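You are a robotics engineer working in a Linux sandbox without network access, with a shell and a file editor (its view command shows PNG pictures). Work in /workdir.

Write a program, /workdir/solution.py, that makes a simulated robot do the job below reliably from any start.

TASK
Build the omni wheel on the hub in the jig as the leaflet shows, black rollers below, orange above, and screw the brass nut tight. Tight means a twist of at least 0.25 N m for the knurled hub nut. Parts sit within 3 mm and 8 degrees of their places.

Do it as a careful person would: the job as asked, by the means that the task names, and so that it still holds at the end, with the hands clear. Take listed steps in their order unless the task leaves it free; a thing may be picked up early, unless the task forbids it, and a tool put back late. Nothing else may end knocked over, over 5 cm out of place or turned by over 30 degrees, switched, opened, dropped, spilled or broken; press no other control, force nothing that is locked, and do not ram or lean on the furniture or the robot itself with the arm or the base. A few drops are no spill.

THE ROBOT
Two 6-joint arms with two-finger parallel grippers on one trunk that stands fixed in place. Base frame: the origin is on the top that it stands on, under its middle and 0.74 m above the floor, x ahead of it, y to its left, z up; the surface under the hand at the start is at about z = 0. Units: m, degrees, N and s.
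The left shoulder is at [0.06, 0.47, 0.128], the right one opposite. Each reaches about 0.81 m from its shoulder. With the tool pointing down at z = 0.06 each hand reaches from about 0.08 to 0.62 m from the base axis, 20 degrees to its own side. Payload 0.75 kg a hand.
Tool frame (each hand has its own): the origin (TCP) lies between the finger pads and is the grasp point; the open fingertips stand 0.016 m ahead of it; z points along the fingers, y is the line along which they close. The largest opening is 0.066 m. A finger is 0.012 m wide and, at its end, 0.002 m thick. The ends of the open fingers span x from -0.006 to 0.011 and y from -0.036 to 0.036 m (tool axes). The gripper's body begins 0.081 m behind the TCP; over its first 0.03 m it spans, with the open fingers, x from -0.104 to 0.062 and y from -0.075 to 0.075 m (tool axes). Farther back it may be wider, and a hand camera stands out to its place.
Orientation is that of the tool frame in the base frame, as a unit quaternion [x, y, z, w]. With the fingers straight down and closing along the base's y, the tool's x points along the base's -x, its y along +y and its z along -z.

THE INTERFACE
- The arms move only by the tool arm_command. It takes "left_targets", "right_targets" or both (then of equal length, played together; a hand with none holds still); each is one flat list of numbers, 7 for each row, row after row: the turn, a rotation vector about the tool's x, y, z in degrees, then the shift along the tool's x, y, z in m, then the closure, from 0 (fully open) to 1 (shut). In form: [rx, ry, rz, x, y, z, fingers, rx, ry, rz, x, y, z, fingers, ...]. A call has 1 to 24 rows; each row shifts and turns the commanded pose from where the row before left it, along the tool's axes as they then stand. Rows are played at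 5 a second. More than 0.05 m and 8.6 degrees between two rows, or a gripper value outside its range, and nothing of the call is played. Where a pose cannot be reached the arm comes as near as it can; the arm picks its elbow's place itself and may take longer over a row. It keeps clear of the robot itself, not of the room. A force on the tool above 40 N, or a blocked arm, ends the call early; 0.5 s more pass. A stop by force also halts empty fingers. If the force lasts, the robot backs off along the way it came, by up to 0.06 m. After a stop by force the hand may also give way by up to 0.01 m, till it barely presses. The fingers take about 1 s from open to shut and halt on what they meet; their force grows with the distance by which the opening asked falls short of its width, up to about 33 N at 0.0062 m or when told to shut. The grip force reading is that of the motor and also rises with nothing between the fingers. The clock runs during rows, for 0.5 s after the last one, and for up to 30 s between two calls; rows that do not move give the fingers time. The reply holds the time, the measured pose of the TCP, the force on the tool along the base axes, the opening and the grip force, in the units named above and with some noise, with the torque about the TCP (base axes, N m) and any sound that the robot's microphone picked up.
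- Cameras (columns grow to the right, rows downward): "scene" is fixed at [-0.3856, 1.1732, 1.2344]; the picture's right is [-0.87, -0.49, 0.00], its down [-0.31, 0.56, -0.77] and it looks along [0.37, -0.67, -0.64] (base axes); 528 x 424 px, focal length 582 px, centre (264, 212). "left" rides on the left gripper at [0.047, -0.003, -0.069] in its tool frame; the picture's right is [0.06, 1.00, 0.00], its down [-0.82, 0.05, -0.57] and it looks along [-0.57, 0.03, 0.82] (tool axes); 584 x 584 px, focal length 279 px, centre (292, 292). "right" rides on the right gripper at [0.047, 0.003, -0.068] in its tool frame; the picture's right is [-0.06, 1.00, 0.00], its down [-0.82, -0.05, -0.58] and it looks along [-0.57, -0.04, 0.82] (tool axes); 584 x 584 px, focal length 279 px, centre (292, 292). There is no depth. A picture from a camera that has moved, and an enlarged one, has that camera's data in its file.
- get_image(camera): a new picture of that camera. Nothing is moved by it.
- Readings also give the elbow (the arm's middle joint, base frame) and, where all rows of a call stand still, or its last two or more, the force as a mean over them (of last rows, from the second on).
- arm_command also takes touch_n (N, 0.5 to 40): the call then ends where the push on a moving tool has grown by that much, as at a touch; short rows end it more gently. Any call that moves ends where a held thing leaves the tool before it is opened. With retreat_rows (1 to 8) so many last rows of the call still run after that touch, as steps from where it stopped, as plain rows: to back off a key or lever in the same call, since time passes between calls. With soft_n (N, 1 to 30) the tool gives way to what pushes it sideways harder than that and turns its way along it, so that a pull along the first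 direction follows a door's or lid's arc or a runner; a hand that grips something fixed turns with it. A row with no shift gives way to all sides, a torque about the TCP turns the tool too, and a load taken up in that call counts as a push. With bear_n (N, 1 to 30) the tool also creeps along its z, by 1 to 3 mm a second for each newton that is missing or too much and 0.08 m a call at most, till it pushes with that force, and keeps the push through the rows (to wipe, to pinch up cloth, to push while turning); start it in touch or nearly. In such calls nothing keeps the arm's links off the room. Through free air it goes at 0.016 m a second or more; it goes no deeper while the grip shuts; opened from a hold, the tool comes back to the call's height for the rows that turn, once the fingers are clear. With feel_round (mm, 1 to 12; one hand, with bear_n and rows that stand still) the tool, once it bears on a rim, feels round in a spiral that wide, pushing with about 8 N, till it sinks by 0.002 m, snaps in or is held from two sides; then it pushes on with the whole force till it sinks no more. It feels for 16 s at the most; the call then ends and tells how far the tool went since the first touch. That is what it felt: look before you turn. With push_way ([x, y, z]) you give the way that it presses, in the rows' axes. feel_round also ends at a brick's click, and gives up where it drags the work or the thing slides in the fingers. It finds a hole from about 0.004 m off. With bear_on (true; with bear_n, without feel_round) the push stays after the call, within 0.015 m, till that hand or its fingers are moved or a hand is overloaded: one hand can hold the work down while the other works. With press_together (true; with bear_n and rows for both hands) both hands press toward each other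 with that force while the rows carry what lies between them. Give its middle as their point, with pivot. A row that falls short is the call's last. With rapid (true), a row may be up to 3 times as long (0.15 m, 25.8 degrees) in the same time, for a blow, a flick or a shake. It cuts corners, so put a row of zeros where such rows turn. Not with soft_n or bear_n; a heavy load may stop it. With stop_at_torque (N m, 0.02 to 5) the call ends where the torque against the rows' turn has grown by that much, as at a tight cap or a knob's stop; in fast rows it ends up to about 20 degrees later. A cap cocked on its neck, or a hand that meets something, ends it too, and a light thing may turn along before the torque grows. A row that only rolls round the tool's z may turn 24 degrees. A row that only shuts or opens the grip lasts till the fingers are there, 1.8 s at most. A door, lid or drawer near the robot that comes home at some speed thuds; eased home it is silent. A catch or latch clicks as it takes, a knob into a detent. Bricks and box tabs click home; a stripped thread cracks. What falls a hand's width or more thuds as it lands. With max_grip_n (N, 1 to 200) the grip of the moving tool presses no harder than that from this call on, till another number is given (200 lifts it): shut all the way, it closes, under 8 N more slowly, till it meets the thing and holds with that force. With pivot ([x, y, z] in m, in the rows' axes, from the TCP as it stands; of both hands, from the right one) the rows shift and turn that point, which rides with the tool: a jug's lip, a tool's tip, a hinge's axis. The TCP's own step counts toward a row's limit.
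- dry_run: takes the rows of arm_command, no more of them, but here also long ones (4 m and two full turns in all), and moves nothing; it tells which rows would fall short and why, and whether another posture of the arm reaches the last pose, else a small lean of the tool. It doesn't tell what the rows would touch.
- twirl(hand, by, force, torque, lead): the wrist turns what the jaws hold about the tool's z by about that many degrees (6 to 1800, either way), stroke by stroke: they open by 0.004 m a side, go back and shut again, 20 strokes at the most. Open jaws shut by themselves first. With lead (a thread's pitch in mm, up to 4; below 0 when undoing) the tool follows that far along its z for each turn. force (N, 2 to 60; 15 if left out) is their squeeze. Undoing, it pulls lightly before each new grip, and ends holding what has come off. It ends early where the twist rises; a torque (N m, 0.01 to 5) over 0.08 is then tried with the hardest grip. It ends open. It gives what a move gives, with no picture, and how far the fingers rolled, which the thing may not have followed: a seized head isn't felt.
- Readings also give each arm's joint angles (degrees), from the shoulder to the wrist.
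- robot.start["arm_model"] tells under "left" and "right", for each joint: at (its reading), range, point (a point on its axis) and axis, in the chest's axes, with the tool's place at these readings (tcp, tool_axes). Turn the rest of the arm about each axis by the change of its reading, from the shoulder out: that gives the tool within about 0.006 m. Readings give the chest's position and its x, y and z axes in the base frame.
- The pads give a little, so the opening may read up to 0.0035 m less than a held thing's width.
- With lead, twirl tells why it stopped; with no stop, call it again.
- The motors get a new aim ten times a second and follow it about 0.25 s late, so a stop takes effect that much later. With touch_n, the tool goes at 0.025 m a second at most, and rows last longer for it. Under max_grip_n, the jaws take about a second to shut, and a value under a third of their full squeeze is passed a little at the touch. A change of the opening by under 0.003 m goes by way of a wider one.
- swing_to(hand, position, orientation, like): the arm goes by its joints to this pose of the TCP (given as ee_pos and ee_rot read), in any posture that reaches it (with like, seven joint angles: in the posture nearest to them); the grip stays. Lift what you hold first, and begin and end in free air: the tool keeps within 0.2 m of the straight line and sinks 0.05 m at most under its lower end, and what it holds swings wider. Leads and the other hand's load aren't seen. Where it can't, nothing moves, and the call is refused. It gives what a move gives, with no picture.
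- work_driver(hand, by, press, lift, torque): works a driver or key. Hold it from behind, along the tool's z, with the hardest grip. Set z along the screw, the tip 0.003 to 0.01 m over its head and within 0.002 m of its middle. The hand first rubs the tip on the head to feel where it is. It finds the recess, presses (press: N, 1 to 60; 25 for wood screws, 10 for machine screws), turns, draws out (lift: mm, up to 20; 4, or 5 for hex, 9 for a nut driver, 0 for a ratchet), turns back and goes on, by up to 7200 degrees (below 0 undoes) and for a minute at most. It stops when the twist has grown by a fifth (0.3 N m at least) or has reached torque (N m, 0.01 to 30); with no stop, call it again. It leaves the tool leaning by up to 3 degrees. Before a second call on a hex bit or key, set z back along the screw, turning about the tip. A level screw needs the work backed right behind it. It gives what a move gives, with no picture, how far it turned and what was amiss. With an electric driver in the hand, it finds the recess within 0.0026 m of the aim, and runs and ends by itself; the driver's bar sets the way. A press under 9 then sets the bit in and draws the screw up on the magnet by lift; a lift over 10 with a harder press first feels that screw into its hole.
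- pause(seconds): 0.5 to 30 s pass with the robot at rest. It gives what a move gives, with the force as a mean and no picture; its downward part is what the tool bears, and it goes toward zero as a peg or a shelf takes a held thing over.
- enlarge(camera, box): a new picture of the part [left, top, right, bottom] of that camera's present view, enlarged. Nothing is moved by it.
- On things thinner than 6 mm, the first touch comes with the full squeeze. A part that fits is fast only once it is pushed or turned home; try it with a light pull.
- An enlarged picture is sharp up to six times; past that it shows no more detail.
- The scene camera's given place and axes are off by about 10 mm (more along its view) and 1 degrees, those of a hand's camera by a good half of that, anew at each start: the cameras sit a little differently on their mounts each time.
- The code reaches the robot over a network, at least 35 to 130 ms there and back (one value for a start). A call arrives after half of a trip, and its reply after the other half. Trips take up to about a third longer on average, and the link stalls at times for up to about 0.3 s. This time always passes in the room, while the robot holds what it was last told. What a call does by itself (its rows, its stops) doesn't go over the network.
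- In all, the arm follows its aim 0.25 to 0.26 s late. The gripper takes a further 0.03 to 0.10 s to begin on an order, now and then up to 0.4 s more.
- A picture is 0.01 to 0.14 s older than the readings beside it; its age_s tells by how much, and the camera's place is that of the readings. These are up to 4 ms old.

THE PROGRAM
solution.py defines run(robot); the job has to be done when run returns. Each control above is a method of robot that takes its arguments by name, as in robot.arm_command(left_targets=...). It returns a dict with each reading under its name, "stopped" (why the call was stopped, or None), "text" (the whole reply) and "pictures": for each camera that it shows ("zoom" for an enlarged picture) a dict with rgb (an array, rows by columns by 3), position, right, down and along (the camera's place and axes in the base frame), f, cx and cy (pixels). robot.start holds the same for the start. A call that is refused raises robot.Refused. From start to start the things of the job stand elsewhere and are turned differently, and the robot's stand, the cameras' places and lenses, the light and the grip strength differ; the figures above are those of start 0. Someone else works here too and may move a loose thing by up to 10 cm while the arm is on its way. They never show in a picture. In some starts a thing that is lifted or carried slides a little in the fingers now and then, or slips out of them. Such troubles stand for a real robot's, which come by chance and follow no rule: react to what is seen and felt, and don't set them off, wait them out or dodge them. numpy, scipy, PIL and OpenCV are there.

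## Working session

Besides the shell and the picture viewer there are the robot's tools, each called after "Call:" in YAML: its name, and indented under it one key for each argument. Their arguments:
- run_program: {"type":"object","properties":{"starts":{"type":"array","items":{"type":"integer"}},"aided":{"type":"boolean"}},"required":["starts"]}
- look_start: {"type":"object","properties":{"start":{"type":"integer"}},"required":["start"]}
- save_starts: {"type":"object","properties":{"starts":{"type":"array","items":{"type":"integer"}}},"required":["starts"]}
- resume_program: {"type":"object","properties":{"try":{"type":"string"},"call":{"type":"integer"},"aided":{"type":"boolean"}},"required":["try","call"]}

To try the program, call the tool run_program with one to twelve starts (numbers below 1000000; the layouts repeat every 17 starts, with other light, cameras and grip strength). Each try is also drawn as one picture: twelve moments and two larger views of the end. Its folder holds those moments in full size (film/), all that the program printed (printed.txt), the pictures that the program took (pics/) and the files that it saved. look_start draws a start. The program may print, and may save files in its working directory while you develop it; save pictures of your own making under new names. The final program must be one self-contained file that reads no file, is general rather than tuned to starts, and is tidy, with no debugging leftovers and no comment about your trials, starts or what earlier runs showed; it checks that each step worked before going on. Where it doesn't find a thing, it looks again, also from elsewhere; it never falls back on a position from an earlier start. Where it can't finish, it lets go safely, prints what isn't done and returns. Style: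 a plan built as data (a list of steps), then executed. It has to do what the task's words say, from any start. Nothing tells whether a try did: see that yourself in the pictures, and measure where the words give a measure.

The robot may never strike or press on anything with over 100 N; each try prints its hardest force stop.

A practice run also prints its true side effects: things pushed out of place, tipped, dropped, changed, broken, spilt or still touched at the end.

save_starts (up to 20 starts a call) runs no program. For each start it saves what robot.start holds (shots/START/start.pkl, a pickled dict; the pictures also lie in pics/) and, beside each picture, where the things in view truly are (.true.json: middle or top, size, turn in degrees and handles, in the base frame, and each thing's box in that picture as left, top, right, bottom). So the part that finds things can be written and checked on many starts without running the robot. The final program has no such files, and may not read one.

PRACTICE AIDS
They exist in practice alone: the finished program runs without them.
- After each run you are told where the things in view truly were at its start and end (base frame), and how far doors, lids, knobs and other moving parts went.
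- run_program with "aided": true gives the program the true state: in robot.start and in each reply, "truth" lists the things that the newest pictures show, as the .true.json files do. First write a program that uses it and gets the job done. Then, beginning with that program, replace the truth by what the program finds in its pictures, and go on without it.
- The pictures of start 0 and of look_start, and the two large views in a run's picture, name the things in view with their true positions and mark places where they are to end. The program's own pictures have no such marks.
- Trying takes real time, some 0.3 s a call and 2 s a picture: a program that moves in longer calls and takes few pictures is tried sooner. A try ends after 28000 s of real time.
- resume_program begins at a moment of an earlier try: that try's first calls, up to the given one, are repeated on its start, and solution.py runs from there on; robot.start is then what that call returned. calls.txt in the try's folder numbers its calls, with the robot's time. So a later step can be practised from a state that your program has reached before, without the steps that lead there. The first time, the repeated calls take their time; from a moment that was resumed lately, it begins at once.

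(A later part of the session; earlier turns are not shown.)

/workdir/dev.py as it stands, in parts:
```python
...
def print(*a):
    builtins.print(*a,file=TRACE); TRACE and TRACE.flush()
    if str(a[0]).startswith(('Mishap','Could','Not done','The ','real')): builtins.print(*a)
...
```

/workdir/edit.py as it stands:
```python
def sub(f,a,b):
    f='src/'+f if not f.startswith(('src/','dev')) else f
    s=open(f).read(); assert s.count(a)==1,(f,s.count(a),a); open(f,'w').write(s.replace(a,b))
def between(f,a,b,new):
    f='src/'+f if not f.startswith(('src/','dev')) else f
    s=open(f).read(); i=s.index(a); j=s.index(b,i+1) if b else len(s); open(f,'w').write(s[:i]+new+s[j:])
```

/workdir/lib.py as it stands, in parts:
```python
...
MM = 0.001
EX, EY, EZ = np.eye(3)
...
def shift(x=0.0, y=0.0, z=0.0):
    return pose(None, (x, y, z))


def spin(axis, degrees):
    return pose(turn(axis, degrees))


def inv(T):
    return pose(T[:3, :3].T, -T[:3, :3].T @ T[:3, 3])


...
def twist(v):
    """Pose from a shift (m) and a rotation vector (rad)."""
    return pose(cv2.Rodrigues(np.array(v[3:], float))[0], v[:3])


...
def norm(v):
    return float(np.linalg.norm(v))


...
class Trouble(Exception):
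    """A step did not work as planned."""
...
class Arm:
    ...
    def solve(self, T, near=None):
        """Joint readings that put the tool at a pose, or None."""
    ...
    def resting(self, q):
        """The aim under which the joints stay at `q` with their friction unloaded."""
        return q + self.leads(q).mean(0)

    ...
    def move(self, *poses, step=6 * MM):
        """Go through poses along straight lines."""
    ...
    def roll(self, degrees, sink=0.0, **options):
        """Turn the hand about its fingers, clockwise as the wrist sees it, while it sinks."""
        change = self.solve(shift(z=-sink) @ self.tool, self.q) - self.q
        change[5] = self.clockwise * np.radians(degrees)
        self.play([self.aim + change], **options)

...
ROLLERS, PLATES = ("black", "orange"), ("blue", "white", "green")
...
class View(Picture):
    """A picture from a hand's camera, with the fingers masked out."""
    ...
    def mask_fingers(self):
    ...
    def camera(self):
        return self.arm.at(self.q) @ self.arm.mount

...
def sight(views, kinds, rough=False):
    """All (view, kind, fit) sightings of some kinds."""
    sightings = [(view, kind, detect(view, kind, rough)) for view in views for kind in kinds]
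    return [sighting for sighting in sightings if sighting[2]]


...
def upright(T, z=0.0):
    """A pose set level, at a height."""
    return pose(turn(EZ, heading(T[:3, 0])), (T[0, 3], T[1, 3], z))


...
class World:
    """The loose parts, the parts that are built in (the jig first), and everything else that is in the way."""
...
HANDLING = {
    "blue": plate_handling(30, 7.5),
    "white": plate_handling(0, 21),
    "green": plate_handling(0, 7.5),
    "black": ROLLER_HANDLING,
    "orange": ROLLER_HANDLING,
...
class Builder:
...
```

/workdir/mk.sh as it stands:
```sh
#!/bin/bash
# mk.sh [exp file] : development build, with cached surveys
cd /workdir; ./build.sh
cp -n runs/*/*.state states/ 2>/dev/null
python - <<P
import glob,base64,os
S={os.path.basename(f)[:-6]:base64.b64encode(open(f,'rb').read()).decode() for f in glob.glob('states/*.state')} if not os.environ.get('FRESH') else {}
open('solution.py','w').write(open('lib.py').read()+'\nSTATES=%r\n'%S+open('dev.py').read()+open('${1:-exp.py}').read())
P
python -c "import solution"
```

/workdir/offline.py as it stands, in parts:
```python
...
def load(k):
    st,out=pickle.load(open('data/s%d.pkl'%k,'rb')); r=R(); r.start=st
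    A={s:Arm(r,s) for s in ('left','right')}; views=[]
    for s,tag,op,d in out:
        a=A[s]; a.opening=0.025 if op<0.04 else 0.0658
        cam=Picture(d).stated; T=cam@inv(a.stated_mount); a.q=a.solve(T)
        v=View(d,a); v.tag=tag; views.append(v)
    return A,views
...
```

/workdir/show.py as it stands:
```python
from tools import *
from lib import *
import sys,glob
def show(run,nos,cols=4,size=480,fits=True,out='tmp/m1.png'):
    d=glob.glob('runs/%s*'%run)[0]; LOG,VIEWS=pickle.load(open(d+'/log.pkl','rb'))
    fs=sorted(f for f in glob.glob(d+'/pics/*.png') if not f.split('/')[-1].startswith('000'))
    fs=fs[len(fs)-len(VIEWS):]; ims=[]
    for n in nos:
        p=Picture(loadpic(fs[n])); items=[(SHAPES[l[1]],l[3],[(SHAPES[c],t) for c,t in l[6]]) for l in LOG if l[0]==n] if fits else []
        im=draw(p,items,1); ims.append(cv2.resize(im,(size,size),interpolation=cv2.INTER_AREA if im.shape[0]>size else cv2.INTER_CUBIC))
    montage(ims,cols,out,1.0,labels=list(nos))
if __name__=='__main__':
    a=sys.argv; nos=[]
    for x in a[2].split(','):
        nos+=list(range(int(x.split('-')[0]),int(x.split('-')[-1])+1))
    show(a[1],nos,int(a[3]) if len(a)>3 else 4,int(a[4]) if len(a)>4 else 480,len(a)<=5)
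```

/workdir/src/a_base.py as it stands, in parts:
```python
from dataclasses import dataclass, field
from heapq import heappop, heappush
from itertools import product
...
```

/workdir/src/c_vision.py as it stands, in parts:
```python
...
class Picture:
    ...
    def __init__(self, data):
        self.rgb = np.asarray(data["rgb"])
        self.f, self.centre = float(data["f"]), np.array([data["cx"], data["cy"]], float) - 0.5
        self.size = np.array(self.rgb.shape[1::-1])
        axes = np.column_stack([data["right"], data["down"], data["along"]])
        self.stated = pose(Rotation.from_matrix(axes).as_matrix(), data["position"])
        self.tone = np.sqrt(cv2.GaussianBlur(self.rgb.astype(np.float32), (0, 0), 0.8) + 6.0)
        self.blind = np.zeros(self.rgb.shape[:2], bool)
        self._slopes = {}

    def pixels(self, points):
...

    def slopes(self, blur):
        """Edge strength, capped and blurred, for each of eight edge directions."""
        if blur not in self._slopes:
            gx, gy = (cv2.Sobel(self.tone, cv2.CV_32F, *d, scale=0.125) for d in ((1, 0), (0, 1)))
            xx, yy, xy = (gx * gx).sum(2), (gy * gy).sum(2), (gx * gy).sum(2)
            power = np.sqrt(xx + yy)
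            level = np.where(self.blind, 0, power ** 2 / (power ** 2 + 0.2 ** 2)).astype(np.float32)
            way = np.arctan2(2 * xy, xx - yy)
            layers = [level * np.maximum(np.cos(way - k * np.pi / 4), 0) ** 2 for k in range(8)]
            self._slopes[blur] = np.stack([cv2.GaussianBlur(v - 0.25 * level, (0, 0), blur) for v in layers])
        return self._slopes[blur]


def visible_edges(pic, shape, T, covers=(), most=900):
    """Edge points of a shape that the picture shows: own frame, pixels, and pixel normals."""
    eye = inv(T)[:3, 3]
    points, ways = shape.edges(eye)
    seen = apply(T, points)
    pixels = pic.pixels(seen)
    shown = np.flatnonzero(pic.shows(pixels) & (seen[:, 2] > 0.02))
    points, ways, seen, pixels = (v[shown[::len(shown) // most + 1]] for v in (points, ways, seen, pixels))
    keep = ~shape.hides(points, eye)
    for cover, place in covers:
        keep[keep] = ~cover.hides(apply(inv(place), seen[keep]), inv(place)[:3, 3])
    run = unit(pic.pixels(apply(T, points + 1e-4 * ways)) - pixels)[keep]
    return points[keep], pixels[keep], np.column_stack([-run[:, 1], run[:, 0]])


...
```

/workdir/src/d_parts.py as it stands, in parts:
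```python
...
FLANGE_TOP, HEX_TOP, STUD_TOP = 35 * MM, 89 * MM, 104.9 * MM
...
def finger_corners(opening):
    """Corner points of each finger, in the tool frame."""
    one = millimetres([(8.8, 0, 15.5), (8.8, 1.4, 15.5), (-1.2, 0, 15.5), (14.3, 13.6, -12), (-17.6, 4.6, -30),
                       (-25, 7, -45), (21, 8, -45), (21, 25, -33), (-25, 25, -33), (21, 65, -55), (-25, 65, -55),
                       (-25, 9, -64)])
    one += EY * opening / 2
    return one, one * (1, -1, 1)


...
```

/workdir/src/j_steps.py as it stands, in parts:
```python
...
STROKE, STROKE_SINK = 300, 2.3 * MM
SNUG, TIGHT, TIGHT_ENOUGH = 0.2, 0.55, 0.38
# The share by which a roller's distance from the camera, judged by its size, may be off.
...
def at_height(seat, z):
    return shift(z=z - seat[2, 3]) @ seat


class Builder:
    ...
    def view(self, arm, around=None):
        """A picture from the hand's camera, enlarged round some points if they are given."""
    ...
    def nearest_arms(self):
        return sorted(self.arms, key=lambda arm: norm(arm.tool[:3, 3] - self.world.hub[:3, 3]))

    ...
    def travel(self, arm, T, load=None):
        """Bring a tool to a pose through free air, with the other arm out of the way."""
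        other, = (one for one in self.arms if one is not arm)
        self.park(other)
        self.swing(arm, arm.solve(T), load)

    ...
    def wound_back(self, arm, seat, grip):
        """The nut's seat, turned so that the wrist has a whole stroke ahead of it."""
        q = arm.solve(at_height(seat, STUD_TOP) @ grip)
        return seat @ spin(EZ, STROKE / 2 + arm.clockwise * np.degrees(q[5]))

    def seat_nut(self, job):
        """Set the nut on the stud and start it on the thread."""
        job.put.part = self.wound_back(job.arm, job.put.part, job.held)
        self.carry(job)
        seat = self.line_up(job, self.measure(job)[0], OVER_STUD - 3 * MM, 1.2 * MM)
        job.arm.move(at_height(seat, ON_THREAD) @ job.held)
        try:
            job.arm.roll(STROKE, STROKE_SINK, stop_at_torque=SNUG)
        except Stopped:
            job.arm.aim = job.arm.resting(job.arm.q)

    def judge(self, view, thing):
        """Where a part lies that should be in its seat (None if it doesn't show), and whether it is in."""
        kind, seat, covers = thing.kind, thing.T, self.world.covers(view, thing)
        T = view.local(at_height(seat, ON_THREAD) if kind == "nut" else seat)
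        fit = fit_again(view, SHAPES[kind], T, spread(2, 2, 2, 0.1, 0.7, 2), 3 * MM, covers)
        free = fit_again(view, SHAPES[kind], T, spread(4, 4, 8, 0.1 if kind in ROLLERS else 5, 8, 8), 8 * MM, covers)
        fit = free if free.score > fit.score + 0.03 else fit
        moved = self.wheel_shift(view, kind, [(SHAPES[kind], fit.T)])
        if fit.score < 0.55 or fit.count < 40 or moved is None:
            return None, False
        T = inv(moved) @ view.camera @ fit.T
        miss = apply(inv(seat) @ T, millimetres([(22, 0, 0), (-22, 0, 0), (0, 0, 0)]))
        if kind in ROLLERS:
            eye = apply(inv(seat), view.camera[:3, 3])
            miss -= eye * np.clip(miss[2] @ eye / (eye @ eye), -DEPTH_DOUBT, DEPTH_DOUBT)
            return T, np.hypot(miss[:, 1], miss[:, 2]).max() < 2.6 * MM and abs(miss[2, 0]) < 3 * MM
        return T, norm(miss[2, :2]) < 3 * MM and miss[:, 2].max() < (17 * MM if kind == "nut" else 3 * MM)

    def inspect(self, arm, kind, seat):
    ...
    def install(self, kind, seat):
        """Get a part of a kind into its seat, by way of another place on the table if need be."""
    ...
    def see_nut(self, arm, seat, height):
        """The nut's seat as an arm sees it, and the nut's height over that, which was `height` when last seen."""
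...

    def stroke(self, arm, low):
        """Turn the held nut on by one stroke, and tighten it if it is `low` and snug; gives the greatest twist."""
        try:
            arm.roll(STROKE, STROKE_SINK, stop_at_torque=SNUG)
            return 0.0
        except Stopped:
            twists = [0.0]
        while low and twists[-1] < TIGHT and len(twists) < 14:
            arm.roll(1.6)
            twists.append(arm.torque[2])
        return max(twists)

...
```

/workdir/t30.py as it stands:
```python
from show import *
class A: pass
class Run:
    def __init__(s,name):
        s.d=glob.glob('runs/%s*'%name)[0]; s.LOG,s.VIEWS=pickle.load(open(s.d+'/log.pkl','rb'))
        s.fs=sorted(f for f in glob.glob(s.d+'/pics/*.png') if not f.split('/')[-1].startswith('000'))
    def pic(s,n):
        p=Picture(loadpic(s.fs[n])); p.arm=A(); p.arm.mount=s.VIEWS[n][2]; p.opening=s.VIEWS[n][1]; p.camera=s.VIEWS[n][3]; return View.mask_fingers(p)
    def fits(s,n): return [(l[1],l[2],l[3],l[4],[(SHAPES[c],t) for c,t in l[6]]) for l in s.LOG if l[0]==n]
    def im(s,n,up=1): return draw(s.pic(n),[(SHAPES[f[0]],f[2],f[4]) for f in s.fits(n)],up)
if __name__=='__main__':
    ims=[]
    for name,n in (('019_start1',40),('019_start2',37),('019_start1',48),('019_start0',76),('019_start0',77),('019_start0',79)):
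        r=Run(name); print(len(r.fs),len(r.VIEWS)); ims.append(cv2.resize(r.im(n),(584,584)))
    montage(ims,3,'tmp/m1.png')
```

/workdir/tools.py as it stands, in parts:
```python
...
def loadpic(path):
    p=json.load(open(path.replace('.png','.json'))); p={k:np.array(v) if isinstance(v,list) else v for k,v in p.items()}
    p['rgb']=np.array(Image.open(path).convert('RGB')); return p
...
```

View /workdir/tmp/m1.png

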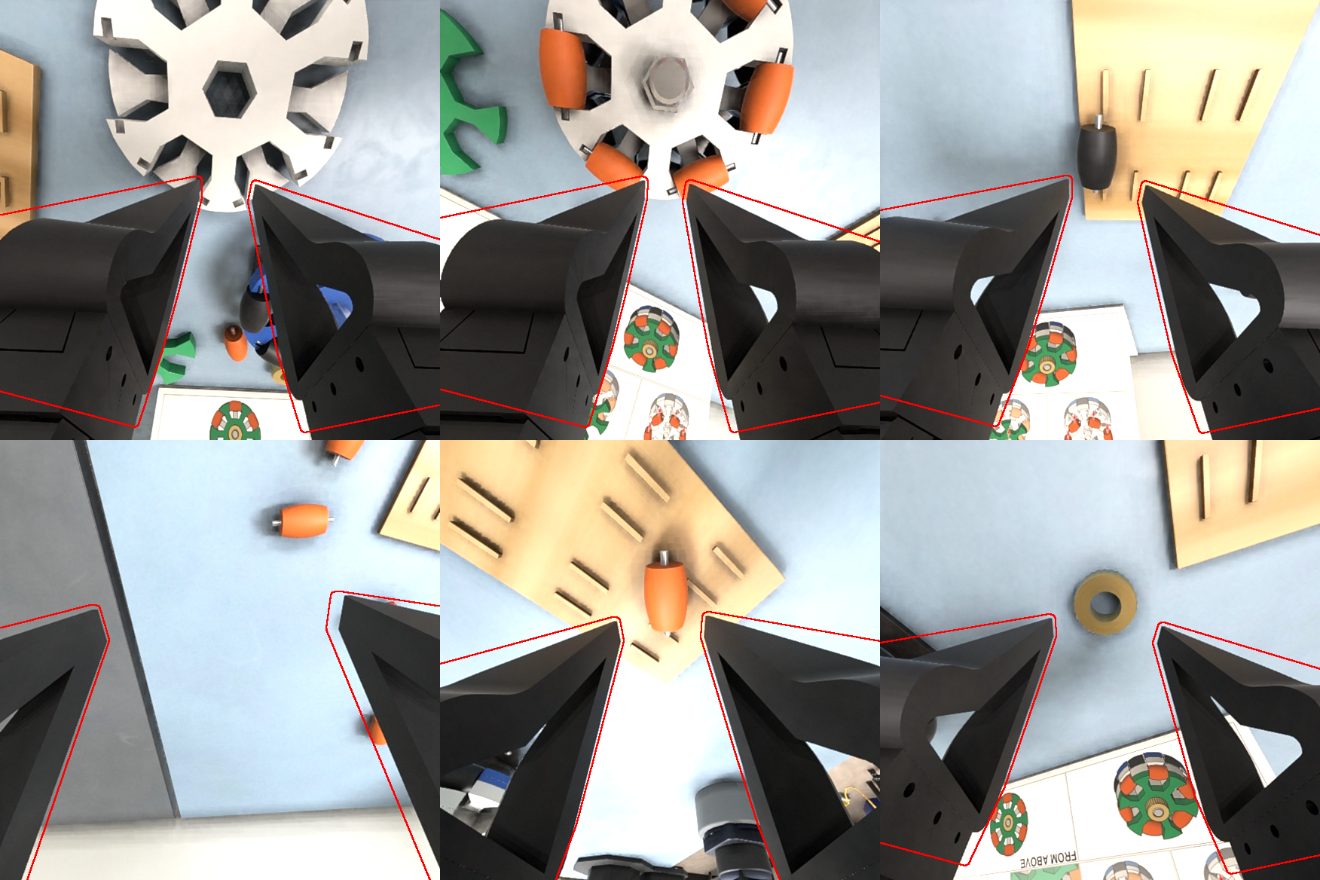

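```bash
cd /workdir; python - <<'E'
from edit import *
sub('d_parts.py','''                       (-25, 9, -64)])''','''                       (-25, 10, -72), (-25, 65, -72)])''')
sub('j_steps.py','''        return T, norm(miss[2, :2]) < 3 * MM and miss[:, 2].max() < (17 * MM if kind == "nut" else 3 * MM)
''','''        return T, norm(miss[2, :2]) < 3 * MM and miss[:, 2].max() < (17 * MM if kind == "nut" else 3 * MM)
''')
sub('j_steps.py','''        if fit.score < 0.55 or fit.count < 40 or moved is None:
            return None, False
        T = inv(moved) @ view.camera @ fit.T
''','''        if fit.score < 0.55 or fit.count < 40 or moved is None:
            return None, False
        T = inv(moved) @ view.camera @ fit.T
        if T[2, 3] < seat[2, 3] - 4 * MM:
            return None, False
''')
between('j_steps.py','    def stroke(',None,'''    def stroke(self, arm):
        """Turn the held nut on by one stroke; tells whether it became snug."""
        try:
            arm.roll(STROKE, STROKE_SINK, stop_at_torque=SNUG)
            return False
        except Stopped:
            arm.aim = arm.resting(arm.q)
            return True

    def wrench(self, arm):
        """Twist the held nut in small steps, until it is tight or slips in the fingers; gives the greatest twist."""
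        twists = [0.0]
        while twists[-1] < TIGHT and len(twists) < 12:
            arm.roll(1.5)
            twists.append(arm.torque[2])
        return max(twists)

    def tighten(self, seat):
        """Screw the nut down, stroke by stroke, until it sits on the wheel and resists the twist that is asked.

        For strokes the nut is held on the wrist's axis, for the last twist in the middle of the pads.
        """
        self.install("nut", seat)
        grip, opening = HANDLING["nut"].grips[0][1], HANDLING["nut"].width + 12 * MM
        arm, height, twist_reached, snug, firm = self.nearest_arms()[0], 10 * MM, 0.0, False, False
        seat = self.wound_back(arm, self.world.hub @ seat, grip)
        above = at_height(seat, STUD_TOP + 32 * MM) @ grip
        for count in range(16):
            self.travel(arm, above)
            arm.grip(opening)
            seen, height = self.see_nut(arm, seat, height)
            if twist_reached > TIGHT_ENOUGH and height < 2.5 * MM:
                print("The nut is down and took a twist of %.2f N m." % twist_reached)
                return
            firm = height < (2.5 * MM if snug else -np.inf if firm else 0.7 * MM)
            tool = shift(z=max(height - 0.5 * MM, 0.0)) @ seen @ grip
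            tool = tool @ spin(EZ, 7 * count) @ shift(x=-3 * MM) if firm else tool
            try:
                arm.move(shift(z=12 * MM) @ tool, tool)
                arm.grip(0.0)
                twist_reached = self.wrench(arm) if firm else 0.0
                snug = twist_reached > SNUG if firm else self.stroke(arm)
            except Trouble as trouble:
                print("Mishap:", trouble)
            arm.grip(opening)
            arm.move(at_height(arm.tool, above[2, 3]), step=10 * MM)
        raise Trouble("the nut did not get tight")
''')
sub('j_steps.py','''        try:
            job.arm.roll(STROKE, STROKE_SINK, stop_at_torque=SNUG)
        except Stopped:
            job.arm.aim = job.arm.resting(job.arm.q)
''','''        self.stroke(job.arm)
''')
sub('j_steps.py','SNUG, TIGHT, TIGHT_ENOUGH = 0.2, 0.55, 0.38','SNUG, TIGHT, TIGHT_ENOUGH = 0.2, 0.5, 0.37')
E
./mk.sh; grep -B12 -A6 "would meet" runs/022_start0/trace.txt | cut -c1-170; grep -h "^SEAT\|^RELAY\|search" runs/022_start[026]/trace.txt | awk '{print $1,$2,$3,$4,$5,$(NF-4),$(NF)}' | tr '\n' ';' | sed 's/SEAT//g; s/ cost//g'
```

```text
    P v49 (-1.0 -1.6 4.5) 1.1deg s0.70/0.82 Fz2 [-2.1  0.   0.2  0.  -0.8 -0.5]
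    P v50 (-1.1 -0.1 0.9) 1.1deg s0.69/0.85 Fz6 [-2.3  0.   0.4  0.  -0.9 -0.5]
   judge v51 orange [-0.9  0.1  1.1 -0.   0.4 -0.2] 0.86 0.87 0.88 OK
SEAT orange right cost 3 from [ 200.1 -297.8   13.3] lean 23/0 v52 call 190 t434
    m v53 (-2.1 -0.1 29.0) 0.8deg s0.83/0.87 Fz-5 [-0.9 -0.   0.7  0.  -0.2  0.2]
    P v54 (0.5 0.1 0.6) 1.1deg s0.71/0.90 Fz0 [-1.1 -0.1  0.9 -0.  -0.2  0.2]
   judge v55 orange [0.6 0.  0.7 0.  0.1 1. ] 0.84 0.85 0.90 OK
SEAT orange right cost 16 from [465.8 -45.5  12.8] lean 17/16 v56 call 203 t480
    m v57 (1.5 2.0 24.2) 1.0deg s0.86/0.83 Fz2 [ 1.  -0.   1.4 -0.  -0.4 -0. ]
    P v58 (-0.8 0.0 1.4) 0.8deg s0.67/0.82 Fz1 [ 0.7 -0.1  1.7  0.  -0.4  0.1]
   judge v59 orange [-0.1 -0.1  1.   0.1  0.2 -0.6] 0.80 0.82 0.87 OK
RELAY orange right cost 20 from [ 101.9 -342.8   13.8] lean 18/0 v60 call 217 t528
  HEARD call 221 [('right hand out of reach, approached as far as the arm can', "row 8 (row 8: the arm would meet the robot's body; short by 0.005 m and 0.0 degrees)")]
Mishap: the orange part is not in the fingers
RELAY orange right cost 26 from [ 103.8 -341.1   12.9] lean 19/16 v62 call 226 t556
SEAT orange left cost 1 from [150.    6.   12.7] lean 0/0 v64 call 237 t585
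    m v65 (0.0 0.2 31.6) 1.0deg s0.84/0.82 Fz3 [-0.9 -0.   0.5  0.  -0.8  0. ]
    P v66 (-0.4 -0.1 4.0) 2.6deg s0.78/0.83 Fz4 [-1.  -0.   0.7 -0.  -0.9 -0.1]
    P v67 (0.6 0.2 0.8) 0.4deg s0.72/0.85 Fz2 [-1.   0.   0.8  0.  -1.1  0.1]
 blue left 4 8/8 t5; black left 2 1/0 t45; black left 3 1/0 t77; black left 2 3/0 t104; black left 5 0/0 t146; black left 8 20/0 t180; black left 7 0/0 t226; white right 4 8/8 t283; orange right 12 17/16 t329; orange right 3 2/0 t359; orange right 5 2/0 t393; orange right 3 23/0 t434; orange right 16 17/16 t480;RELAY orange right 20 18/0 t528;RELAY orange right 26 19/16 t556; orange left 1 0/0 t585; green right 6 8/8 t659; nut left 5 0/0 t737; blue left 12 8/8 t3; black left 2 2/0 t39; black left 3 2/0 t66; black left 7 16/16 t99;RELAY black left 6 3/0 t138; black right 2 0/0 t168;RELAY black left 3 0/0 t210; black right 1 0/0 t238; black left 16 2/8 t270; white right 2 8/8 t313; orange right 1 1/0 t356; orange right 2 1/0 t388; orange right 3 5/0 t421; orange right 2 2/0 t464; orange right 6 0/0 t506; orange right 26 27/24 t547; green right 4 8/8 t613;RELAY nut left 2 0/0 t674; nut right 0 0/0 t702;RELAY orange right -29 12/0 t142; blue left 5 8/8 t178; black left 2 1/0 t222; black left 2 0/0 t252; black left 2 1/0 t277; black right 4 0/0 t307; black left 13 8/10 t336; black left 5 4/0 t360; white right 3 8/8 t392; orange left 3 0/0 t437; orange right 1 5/0 t491; orange right 3 0/0 t536; orange right 2 1/0 t573; orange right 6 8/8 t611; orange right 14 0/12 t663; green right 4 8/8 t726;RELAY nut left 17 10/10 t788; nut right 0 0/0 t834;
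```

Call:
run_program:
  starts: [18,21,22,24,25]

```text
start 18: the simulator could not run this start; take another

start 21: the simulator could not run this start; take another

start 22: the simulator could not run this start; take another

start 24: the simulator could not run this start; take another

start 25: the simulator could not run this start; take another
```

```bash
cd /workdir; ls runs | tail -6; for d in runs/024*; do echo $d; ls $d; ls $d/pics | wc -l; tail -3 $d/trace.txt | cut -c1-200; cat $d/printed.txt | tail -3; done; free -m; df -h /workdir /tmp | cat; du -sh runs; nproc; uptime; ps aux --sort=-rss | head -8 | cut -c1-200
```

```text
023_start6
024_start18
024_start21
024_start22
024_start24
024_start25
runs/024_start18
pics
printed.txt
solution.py
trace.txt
54
runs/024_start21
pics
printed.txt
solution.py
trace.txt
52
runs/024_start22
pics
printed.txt
solution.py
trace.txt
52
runs/024_start24
pics
printed.txt
solution.py
trace.txt
52
runs/024_start25
pics
printed.txt
solution.py
trace.txt
50
               total        used        free      shared  buff/cache   available
Mem:            3987         338        3697          13         150        3648
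Swap:              0           0           0
Filesystem      Size  Used Avail Use% Mounted on
/dev/vda        252G  6.8G   75G   9% /
/dev/vda        252G  6.8G   75G   9% /
1.9G	runs
2
 22:09:03 up  5:43,  0 users,  load average: 10.28, 15.38, 14.67
USER       PID %CPU %MEM    VSZ   RSS TTY      STAT START   TIME COMMAND
root         1  0.6  0.3  68112 13572 ?        S<Ll 16:25   2:17 /process_api --firecracker-init --addr 0.0.0.0:2024 --max-ws-buffer-size 32768 --block-local-connections --log-vsock-port 5002 --contro
agent      618  0.0  0.1   7112  4236 ?        R    22:09   0:00 ps aux --sort=-rss
agent      620  0.0  0.0   7696  3384 ?        S    22:09   0:00 cut -c1-200
agent      446  0.0  0.0   6020  3316 ?        Ss   16:25   0:00 bash /dev/fd/3
agent      571  0.0  0.0   6020  3308 ?        S    22:09   0:00 bash /dev/fd/3
agent      619  0.0  0.0   7696  3288 ?        S    22:09   0:00 head -8
```

```bash
cd /workdir; dmesg 2>&1 | grep -i "out of memory\|killed process" | tail -8 | cut -c1-220; cat > t37.py <<'E'
from t30 import *
import resource,time
class Fake:
    Refused=RuntimeError
    def __init__(s,k): s.start=pickle.load(open('shots/%d/start.pkl'%k,'rb'))
r=Run('022_start5'); b=Builder(Fake(5))
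print('rss',resource.getrusage(0).ru_maxrss//1024)
views=[]
t=time.time()
for n in range(4,24):
    side,opening,mount,cam=r.VIEWS[n]; arm=b.arms[side=='right']; arm.mount=mount; arm.opening=opening
    arm.q=arm.solve(cam@inv(mount)); views.append(View(loadpic(r.fs[n]),arm).mask_fingers())
s=sight(views,PLATES,rough=True); print(len(s),'rss',resource.getrusage(0).ru_maxrss//1024,time.time()-t)
j=sight(views,['jig']); print(len(j),'rss',resource.getrusage(0).ru_maxrss//1024,time.time()-t)
w=World(upright(j[0][0].camera@j[0][2].T),views,b.arms); print(len(w.loose),'rss',resource.getrusage(0).ru_maxrss//1024,time.time()-t,[list(v._slopes) for v in views if hasattr(v,'_slopes')])
E
OMP_NUM_THREADS=1 OPENBLAS_NUM_THREADS=1 python t37.py
```

```text
rss 123
17 rss 733 15.446712017059326
8 rss 785 29.797778367996216
16 rss 785 46.62109017372131 [[2.0, 1.5], [3.0, 2.0, 1.5], [2.0, 1.5, 3.0], [1.5], [2.0, 1.5], [1.5, 2.0], [2.0, 1.5], [3.0, 2.0, 1.5], [2.0, 1.5], [2.0, 1.5], [1.5], [2.0, 1.5], [1.5, 2.0], [1.5, 3.0, 2.0], [3.0, 2.0, 1.5], [1.5, 2.0], [2.0, 1.5], [1.5, 2.0], [2.0, 1.5], [2.0, 1.5]]
```

```bash
cd /workdir; python - <<'E'
from edit import *
sub('a_base.py','from heapq','from functools import lru_cache\nfrom heapq')
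sub('c_vision.py','        self._slopes = {}\n','')
between('c_vision.py','    def slopes(','\n\ndef visible_edges','''    @lru_cache(maxsize=3)
    def slopes(self, blur):
        """Edge strength, capped and blurred, for each of eight edge directions."""
        gx, gy = (cv2.Sobel(self.tone, cv2.CV_32F, *d, scale=0.125) for d in ((1, 0), (0, 1)))
        xx, yy, xy = (cv2.transform(v, np.ones((1, 3))) for v in (gx * gx, gy * gy, gx * gy))
        level = (xx + yy) / (xx + yy + 0.2 ** 2) * ~self.blind
        size = np.hypot(2 * xy, xx - yy) + 1e-9
        cosine, sine = (xx - yy) / size, 2 * xy / size
        layers = (np.maximum(cosine * float(np.cos(a)) + sine * float(np.sin(a)), 0) for a in np.arange(8) * np.pi / 4)
        return np.stack([cv2.GaussianBlur(level * (layer * layer - 0.25), (0, 0), blur) for layer in layers])
''')
E
./mk.sh; OMP_NUM_THREADS=1 OPENBLAS_NUM_THREADS=1 python -m cProfile -o tmp/prof t37.py; python -c "
import pstats; pstats.Stats('tmp/prof').sort_stats('cumtime').print_stats(28)" | cut -c1-140 | tail -32; rm -rf runs/00* runs/01[0-8]*/pics runs/024*; du -sh runs
```

```text
rss 127
17 rss 380 15.102198600769043
8 rss 384 32.91742944717407
16 rss 388 52.2839732170105 []

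   ncalls  tottime  percall  cumtime  percall filename:lineno(function)
    541/1    0.014    0.000   53.518   53.518 {built-in method builtins.exec}
        1    0.001    0.001   53.518   53.518 t37.py:1(<module>)
      141    0.115    0.001   42.773    0.303 /workdir/lib.py:819(fit_at)
        2    0.000    0.000   32.351   16.176 /workdir/lib.py:869(sight)
       80    0.005    0.000   32.351    0.404 /workdir/lib.py:850(detect)
      619    2.280    0.004   29.699    0.048 /workdir/lib.py:368(refine)
     5885    0.646    0.000   22.546    0.004 /workdir/lib.py:311(visible_edges)
        1    0.000    0.000   19.366   19.366 /workdir/lib.py:968(__init__)
       20    0.006    0.000   19.081    0.954 /workdir/lib.py:1054(note)
     2171    5.007    0.002   17.538    0.008 /workdir/lib.py:347(slide)
     6344    0.290    0.000   13.525    0.002 /workdir/lib.py:258(hides)
      102    0.006    0.000   12.730    0.125 /workdir/lib.py:1076(consider)
    12588    5.325    0.000    7.960    0.001 /workdir/lib.py:204(hides)
     5883    0.347    0.000    5.909    0.001 /workdir/lib.py:250(edges)
       25    0.001    0.000    5.477    0.219 /workdir/lib.py:833(fit_again)
     3714    1.125    0.000    4.459    0.001 /workdir/lib.py:326(edge_offsets)
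       82    1.445    0.018    4.445    0.054 /workdir/lib.py:299(slopes)
    11073    1.299    0.000    4.278    0.000 /workdir/lib.py:191(edges)
    10129    2.177    0.000    3.763    0.000 /workdir/lib.py:160(hides)
      123    0.161    0.001    2.319    0.019 /workdir/lib.py:789(colour_spots)
   120213    2.047    0.000    2.047    0.000 {method 'reduce' of 'numpy.ufunc' objects}
   121010    1.981    0.000    2.020    0.000 /workdir/lib.py:42(apply)
    66785    0.974    0.000    2.019    0.000 /workdir/lib.py:38(inv)
     9811    0.883    0.000    1.897    0.000 /workdir/lib.py:290(shows)


1.4G	runs
```

Call:
run_program:
  starts: [18,21,24,25]

```text
start 18: the program ran to its end; ended at 1039 s after 530 calls; force stops 0; side effects: none; picture: runs/025_start18/film.png
truly, at the start (base frame, m): slotted plate middle [0.233, 0.203, 0.006], turned -47.0 degrees; middle plate middle [0.166, -0.135, 0.015], turned 172.0 degrees; cover plate middle [0.373, -0.11, 0.006], turned -76.0 degrees; wheel roller middle [0.419, 0.233, 0.013], turned -106.0 degrees; wheel roller middle [0.261, 0.43, 0.021], turned -11.0 degrees; wheel roller middle [0.431, 0.466, 0.013], turned -136.0 degrees; wheel roller middle [0.39, 0.084, 0.013], turned -19.0 degrees; wheel roller middle [0.122, 0.339, 0.013], turned 165.0 degrees; wheel roller middle [0.209, 0.523, 0.013], turned 14.0 degrees; wheel roller middle [0.127, 0.022, 0.013], turned 74.0 degrees; wheel roller middle [0.203, 0.043, 0.013], turned 65.0 degrees; wheel roller middle [0.243, -0.469, 0.013], turned 94.0 degrees; wheel roller middle [0.411, -0.385, 0.013], turned -15.0 degrees; wheel roller middle [0.442, -0.264, 0.013], turned 179.0 degrees; knurled hub nut middle [0.426, 0.383, 0.007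], turned -100.0 degrees; hex hub middle [0.28, 0.04, 0.057], turned -90.0 degrees
truly, at the end (base frame, m): slotted plate middle [0.28, 0.04, 0.041], turned -91.0 degrees; middle plate middle [0.28, 0.04, 0.062], turned 88.0 degrees; cover plate middle [0.28, 0.04, 0.083], turned -93.0 degrees; wheel roller middle [0.278, -0.022, 0.044], turned -1.0 degrees; wheel roller middle [0.227, 0.073, 0.044], turned -121.0 degrees; wheel roller middle [0.225, 0.01, 0.044], turned 119.0 degrees; wheel roller middle [0.333, 0.007, 0.044], turned -122.0 degrees; wheel roller middle [0.335, 0.07, 0.044], turned -61.0 degrees; wheel roller middle [0.281, 0.103, 0.044], turned -1.0 degrees; wheel roller middle [0.246, -0.013, 0.074], turned 148.0 degrees; wheel roller middle [0.343, 0.038, 0.074], turned -92.0 degrees; wheel roller middle [0.251, 0.095, 0.074], turned 28.0 degrees; wheel roller middle [0.309, -0.015, 0.074], turned -152.0 degrees; wheel roller middle [0.217, 0.043, 0.074], turned 88.0 degrees; wheel roller middle [0.313, 0.093, 0.074], turned -32.0 degrees; knurled hub nut middle [0.28, 0.04, 0.096], turned 52.0 degrees
Mishap: the wheel is not seen in its place
Mishap: the wheel is not seen in its place
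Mishap: the wheel is not seen in its place
Mishap: the wheel is not seen in its place
Mishap: the wheel is not seen in its place
Mishap: the wheel is not seen in its place
Mishap: the wheel is not seen in its place
The nut is down and took a twist of 0.48 N m.
The wheel is built and the nut is tight.
real 1256 s

start 21: the program ran to its end; ended at 1086 s after 604 calls; force stops 0; side effects: none; picture: runs/025_start21/film.png
truly, at the start (base frame, m): slotted plate middle [0.275, 0.175, 0.006], turned -78.0 degrees; middle plate middle [0.13, -0.136, 0.015], turned -79.0 degrees; cover plate middle [0.369, -0.187, 0.006], turned -55.0 degrees; wheel roller middle [0.202, 0.043, 0.013], turned -80.0 degrees; wheel roller middle [0.482, 0.261, 0.013], turned 162.0 degrees; wheel roller middle [0.28, 0.302, 0.021], turned 72.0 degrees; wheel roller middle [0.263, 0.493, 0.013], turned -101.0 degrees; wheel roller middle [0.393, 0.42, 0.018], turned -100.0 degrees; wheel roller middle [0.545, 0.338, 0.013], turned 120.0 degrees; wheel roller middle [0.568, -0.251, 0.013], turned 118.0 degrees; wheel roller middle [0.209, -0.441, 0.018], turned -86.0 degrees; wheel roller middle [0.515, -0.457, 0.013], turned -117.0 degrees; wheel roller middle [0.125, -0.326, 0.016], turned 4.0 degrees; wheel roller middle [0.29, -0.517, 0.013], turned -19.0 degrees; knurled hub nut middle [0.429, 0.138, 0.007], turned -121.0 degrees; hex hub middle [0.33, -0.01, 0.057], turned -90.0 degrees
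truly, at the end (base frame, m): slotted plate middle [0.33, -0.01, 0.041], turned -31.0 degrees; middle plate middle [0.33, -0.01, 0.062], turned 28.0 degrees; cover plate middle [0.369, -0.187, 0.006], turned -55.0 degrees; wheel roller middle [0.329, -0.073, 0.044], turned 179.0 degrees; wheel roller middle [0.276, -0.041, 0.044], turned 119.0 degrees; wheel roller middle [0.384, -0.042, 0.044], turned 59.0 degrees; wheel roller middle [0.385, 0.021, 0.044], turned 120.0 degrees; wheel roller middle [0.359, -0.066, 0.074], turned -153.0 degrees; wheel roller middle [0.208, -0.442, 0.018], turned -87.0 degrees; wheel roller middle [0.296, -0.063, 0.074], turned -32.0 degrees; wheel roller middle [0.393, -0.011, 0.074], turned -91.0 degrees; wheel roller middle [0.267, -0.009, 0.074], turned 89.0 degrees; wheel roller middle [0.3, 0.045, 0.074], turned -151.0 degrees; knurled hub nut middle [0.429, 0.138, 0.007], turned -121.0 degrees; roller board middle [0.235, -0.374, 0.006], turned -87.0 degrees; roller board middle [0.303, 0.351, 0.006], turned -88.0 degrees
Mishap: the black part is not seen in the fingers
Mishap: the black part is not where it was
Mishap: the black part is not where it was
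Mishap: the black part is not where it was
Mishap: the orange part is not in the fingers
Mishap: the orange part is not in the fingers
Mishap: the orange part is not in the fingers
Mishap: the orange part is not in the fingers
Mishap: the orange part is not in the fingers
Mishap: the orange part is not in the fingers
Mishap: the orange part is not in the fingers
Mishap: the orange part is not in the fingers
Mishap: the orange part is not in the fingers
Mishap: the orange part is not in the fingers
Could not put in the orange roller (6 of 6): the orange part could not be put in.
Mishap: the orange part is not in the fingers
Mishap: the orange part is not in the fingers
Mishap: the orange part is not in the fingers
Mishap: the orange part is not in the fingers
Mishap: the orange part is not in the fingers
Mishap: the orange part is not in the fingers
Mishap: the orange part is not in the fingers
Mishap: the orange part is not in the fingers
Could not put in the orange roller (6 of 6): the orange part could not be put in.
Mishap: the orange part is not in the fingers
Mishap: the orange part is not in the fingers
Mishap: the orange part is not in the fingers
Mishap: the orange part is not in the fingers
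Mishap: the orange part is not in the fingers
Mishap: the orange part is not in the fingers
Mishap: the orange part is not in the fingers
Mishap: the orange part is not in the fingers
Could not put in the orange roller (6 of 6): the orange part could not be put in.
Not done: put in the orange roller (6 of 6); check the orange rollers; put in the green plate (1 of 1); put in the nut (1 of 1); screw the nut tight.
real 1169 s

start 24: the program ran to its end; ended at 905 s after 478 calls; force stops 0; side effects: none; picture: runs/025_start24/film.png
truly, at the start (base frame, m): slotted plate middle [0.135, 0.177, 0.006], turned -84.0 degrees; middle plate middle [0.189, -0.193, 0.015], turned 88.0 degrees; cover plate middle [0.506, -0.232, 0.006], turned -32.0 degrees; wheel roller middle [0.256, 0.471, 0.013], turned -122.0 degrees; wheel roller middle [0.396, 0.402, 0.013], turned 16.0 degrees; wheel roller middle [-0.001, 0.303, 0.013], turned -171.0 degrees; wheel roller middle [0.396, 0.289, 0.013], turned -97.0 degrees; wheel roller middle [0.283, 0.235, 0.013], turned -160.0 degrees; wheel roller middle [0.169, 0.066, 0.013], turned 175.0 degrees; wheel roller middle [0.353, -0.502, 0.013], turned -155.0 degrees; wheel roller middle [0.041, -0.338, 0.013], turned -49.0 degrees; wheel roller middle [0.472, -0.425, 0.013], turned -137.0 degrees; wheel roller middle [0.264, -0.471, 0.013], turned -137.0 degrees; wheel roller middle [0.139, 0.002, 0.013], turned -152.0 degrees; wheel roller middle [0.246, -0.363, 0.021], turned -167.0 degrees; knurled hub nut middle [0.368, 0.118, 0.007], turned 101.0 degrees
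truly, at the end (base frame, m): slotted plate middle [0.28, -0.01, 0.041], turned 150.0 degrees; middle plate middle [0.28, -0.01, 0.062], turned -150.0 degrees; cover plate middle [0.506, -0.232, 0.006], turned -32.0 degrees; wheel roller middle [0.334, -0.042, 0.044], turned 60.0 degrees; wheel roller middle [0.279, 0.053, 0.044], turned 0.0 degrees; wheel roller middle [0.226, 0.021, 0.044], turned -120.0 degrees; wheel roller middle [0.334, 0.022, 0.044], turned 120.0 degrees; wheel roller middle [0.249, 0.045, 0.074], turned -150.0 degrees; wheel roller middle [0.041, -0.338, 0.013], turned -49.0 degrees; wheel roller middle [0.218, -0.01, 0.074], turned -90.0 degrees; wheel roller middle [0.311, -0.064, 0.074], turned -150.0 degrees; wheel roller middle [0.343, -0.01, 0.074], turned -91.0 degrees; wheel roller middle [0.248, -0.064, 0.074], turned -30.0 degrees; knurled hub nut middle [0.368, 0.118, 0.007], turned 101.0 degrees; roller board middle [0.258, -0.362, 0.006], turned -92.0 degrees; roller board middle [0.255, 0.35, 0.006], turned -90.0 degrees
Mishap: the orange part is not in the fingers
Mishap: the orange part is not in the fingers
Mishap: the orange part is not in the fingers
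Mishap: the orange part is not in the fingers
Mishap: the orange part is not in the fingers
Mishap: the orange part is not in the fingers
Mishap: the orange part cannot be taken as planned
Mishap: the orange part is not in the fingers
Could not put in the orange roller (6 of 6): the orange part could not be put in.
Mishap: the orange part is not in the fingers
Mishap: the orange part is not in the fingers
Mishap: the orange part is not in the fingers
Mishap: the orange part is not in the fingers
Mishap: the orange part is not in the fingers
Mishap: the orange part is not in the fingers
Mishap: the orange part cannot be taken as planned
Mishap: the orange part is not in the fingers
Could not put in the orange roller (6 of 6): the orange part could not be put in.
Mishap: the orange part is not in the fingers
Mishap: the orange part is not in the fingers
Mishap: the orange part is not in the fingers
Mishap: the orange part is not in the fingers
Mishap: the orange part is not in the fingers
Mishap: the orange part is not in the fingers
Mishap: the orange part cannot be taken as planned
Mishap: the orange part is not in the fingers
Could not put in the orange roller (6 of 6): the orange part could not be put in.
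Not done: put in the orange roller (6 of 6); check the orange rollers; put in the green plate (1 of 1); put in the nut (1 of 1); screw the nut tight.
real 1033 s

start 25: the program ran to its end; ended at 718 s after 383 calls; force stops 0; side effects: none; picture: runs/025_start25/film.png
truly, at the start (base frame, m): slotted plate middle [0.176, 0.094, 0.006], turned -128.0 degrees; middle plate middle [0.117, -0.181, 0.015], turned -61.0 degrees; cover plate middle [0.505, -0.218, 0.006], turned -86.0 degrees; wheel roller middle [0.269, 0.482, 0.013], turned -110.0 degrees; wheel roller middle [0.423, 0.459, 0.013], turned 138.0 degrees; wheel roller middle [0.437, 0.142, 0.013], turned 67.0 degrees; wheel roller middle [0.219, 0.362, 0.021], turned -52.0 degrees; wheel roller middle [0.446, 0.058, 0.013], turned 145.0 degrees; wheel roller middle [0.226, 0.259, 0.013], turned 166.0 degrees; wheel roller middle [0.441, -0.48, 0.013], turned 13.0 degrees; wheel roller middle [0.306, -0.128, 0.013], turned -129.0 degrees; wheel roller middle [0.383, -0.103, 0.013], turned -68.0 degrees; wheel roller middle [0.265, -0.496, 0.013], turned -130.0 degrees; wheel roller middle [0.281, -0.228, 0.013], turned -17.0 degrees; wheel roller middle [0.466, -0.397, 0.013], turned -69.0 degrees; knurled hub nut middle [0.329, 0.119, 0.007], turned 30.0 degrees
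truly, at the end (base frame, m): slotted plate middle [0.33, -0.01, 0.041], turned 149.0 degrees; middle plate middle [0.33, -0.01, 0.062], turned -151.0 degrees; cover plate middle [0.33, -0.01, 0.083], turned 147.0 degrees; wheel roller middle [0.385, 0.02, 0.044], turned 118.0 degrees; wheel roller middle [0.275, -0.04, 0.044], turned 119.0 degrees; wheel roller middle [0.383, -0.043, 0.044], turned 59.0 degrees; wheel roller middle [0.331, 0.053, 0.044], turned -1.0 degrees; wheel roller middle [0.329, -0.072, 0.044], turned 179.0 degrees; wheel roller middle [0.276, 0.022, 0.044], turned 59.0 degrees; wheel roller middle [0.267, -0.008, 0.074], turned 88.0 degrees; wheel roller middle [0.3, 0.045, 0.074], turned -151.0 degrees; wheel roller middle [0.363, 0.043, 0.074], turned 148.0 degrees; wheel roller middle [0.36, -0.065, 0.074], turned -152.0 degrees; wheel roller middle [0.297, -0.063, 0.074], turned -31.0 degrees; wheel roller middle [0.393, -0.012, 0.074], turned -91.0 degrees; knurled hub nut middle [0.33, -0.01, 0.096], turned -168.0 degrees
Mishap: the black part is not where it was
The nut is down and took a twist of 0.52 N m.
The wheel is built and the nut is tight.
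real 906 s
```

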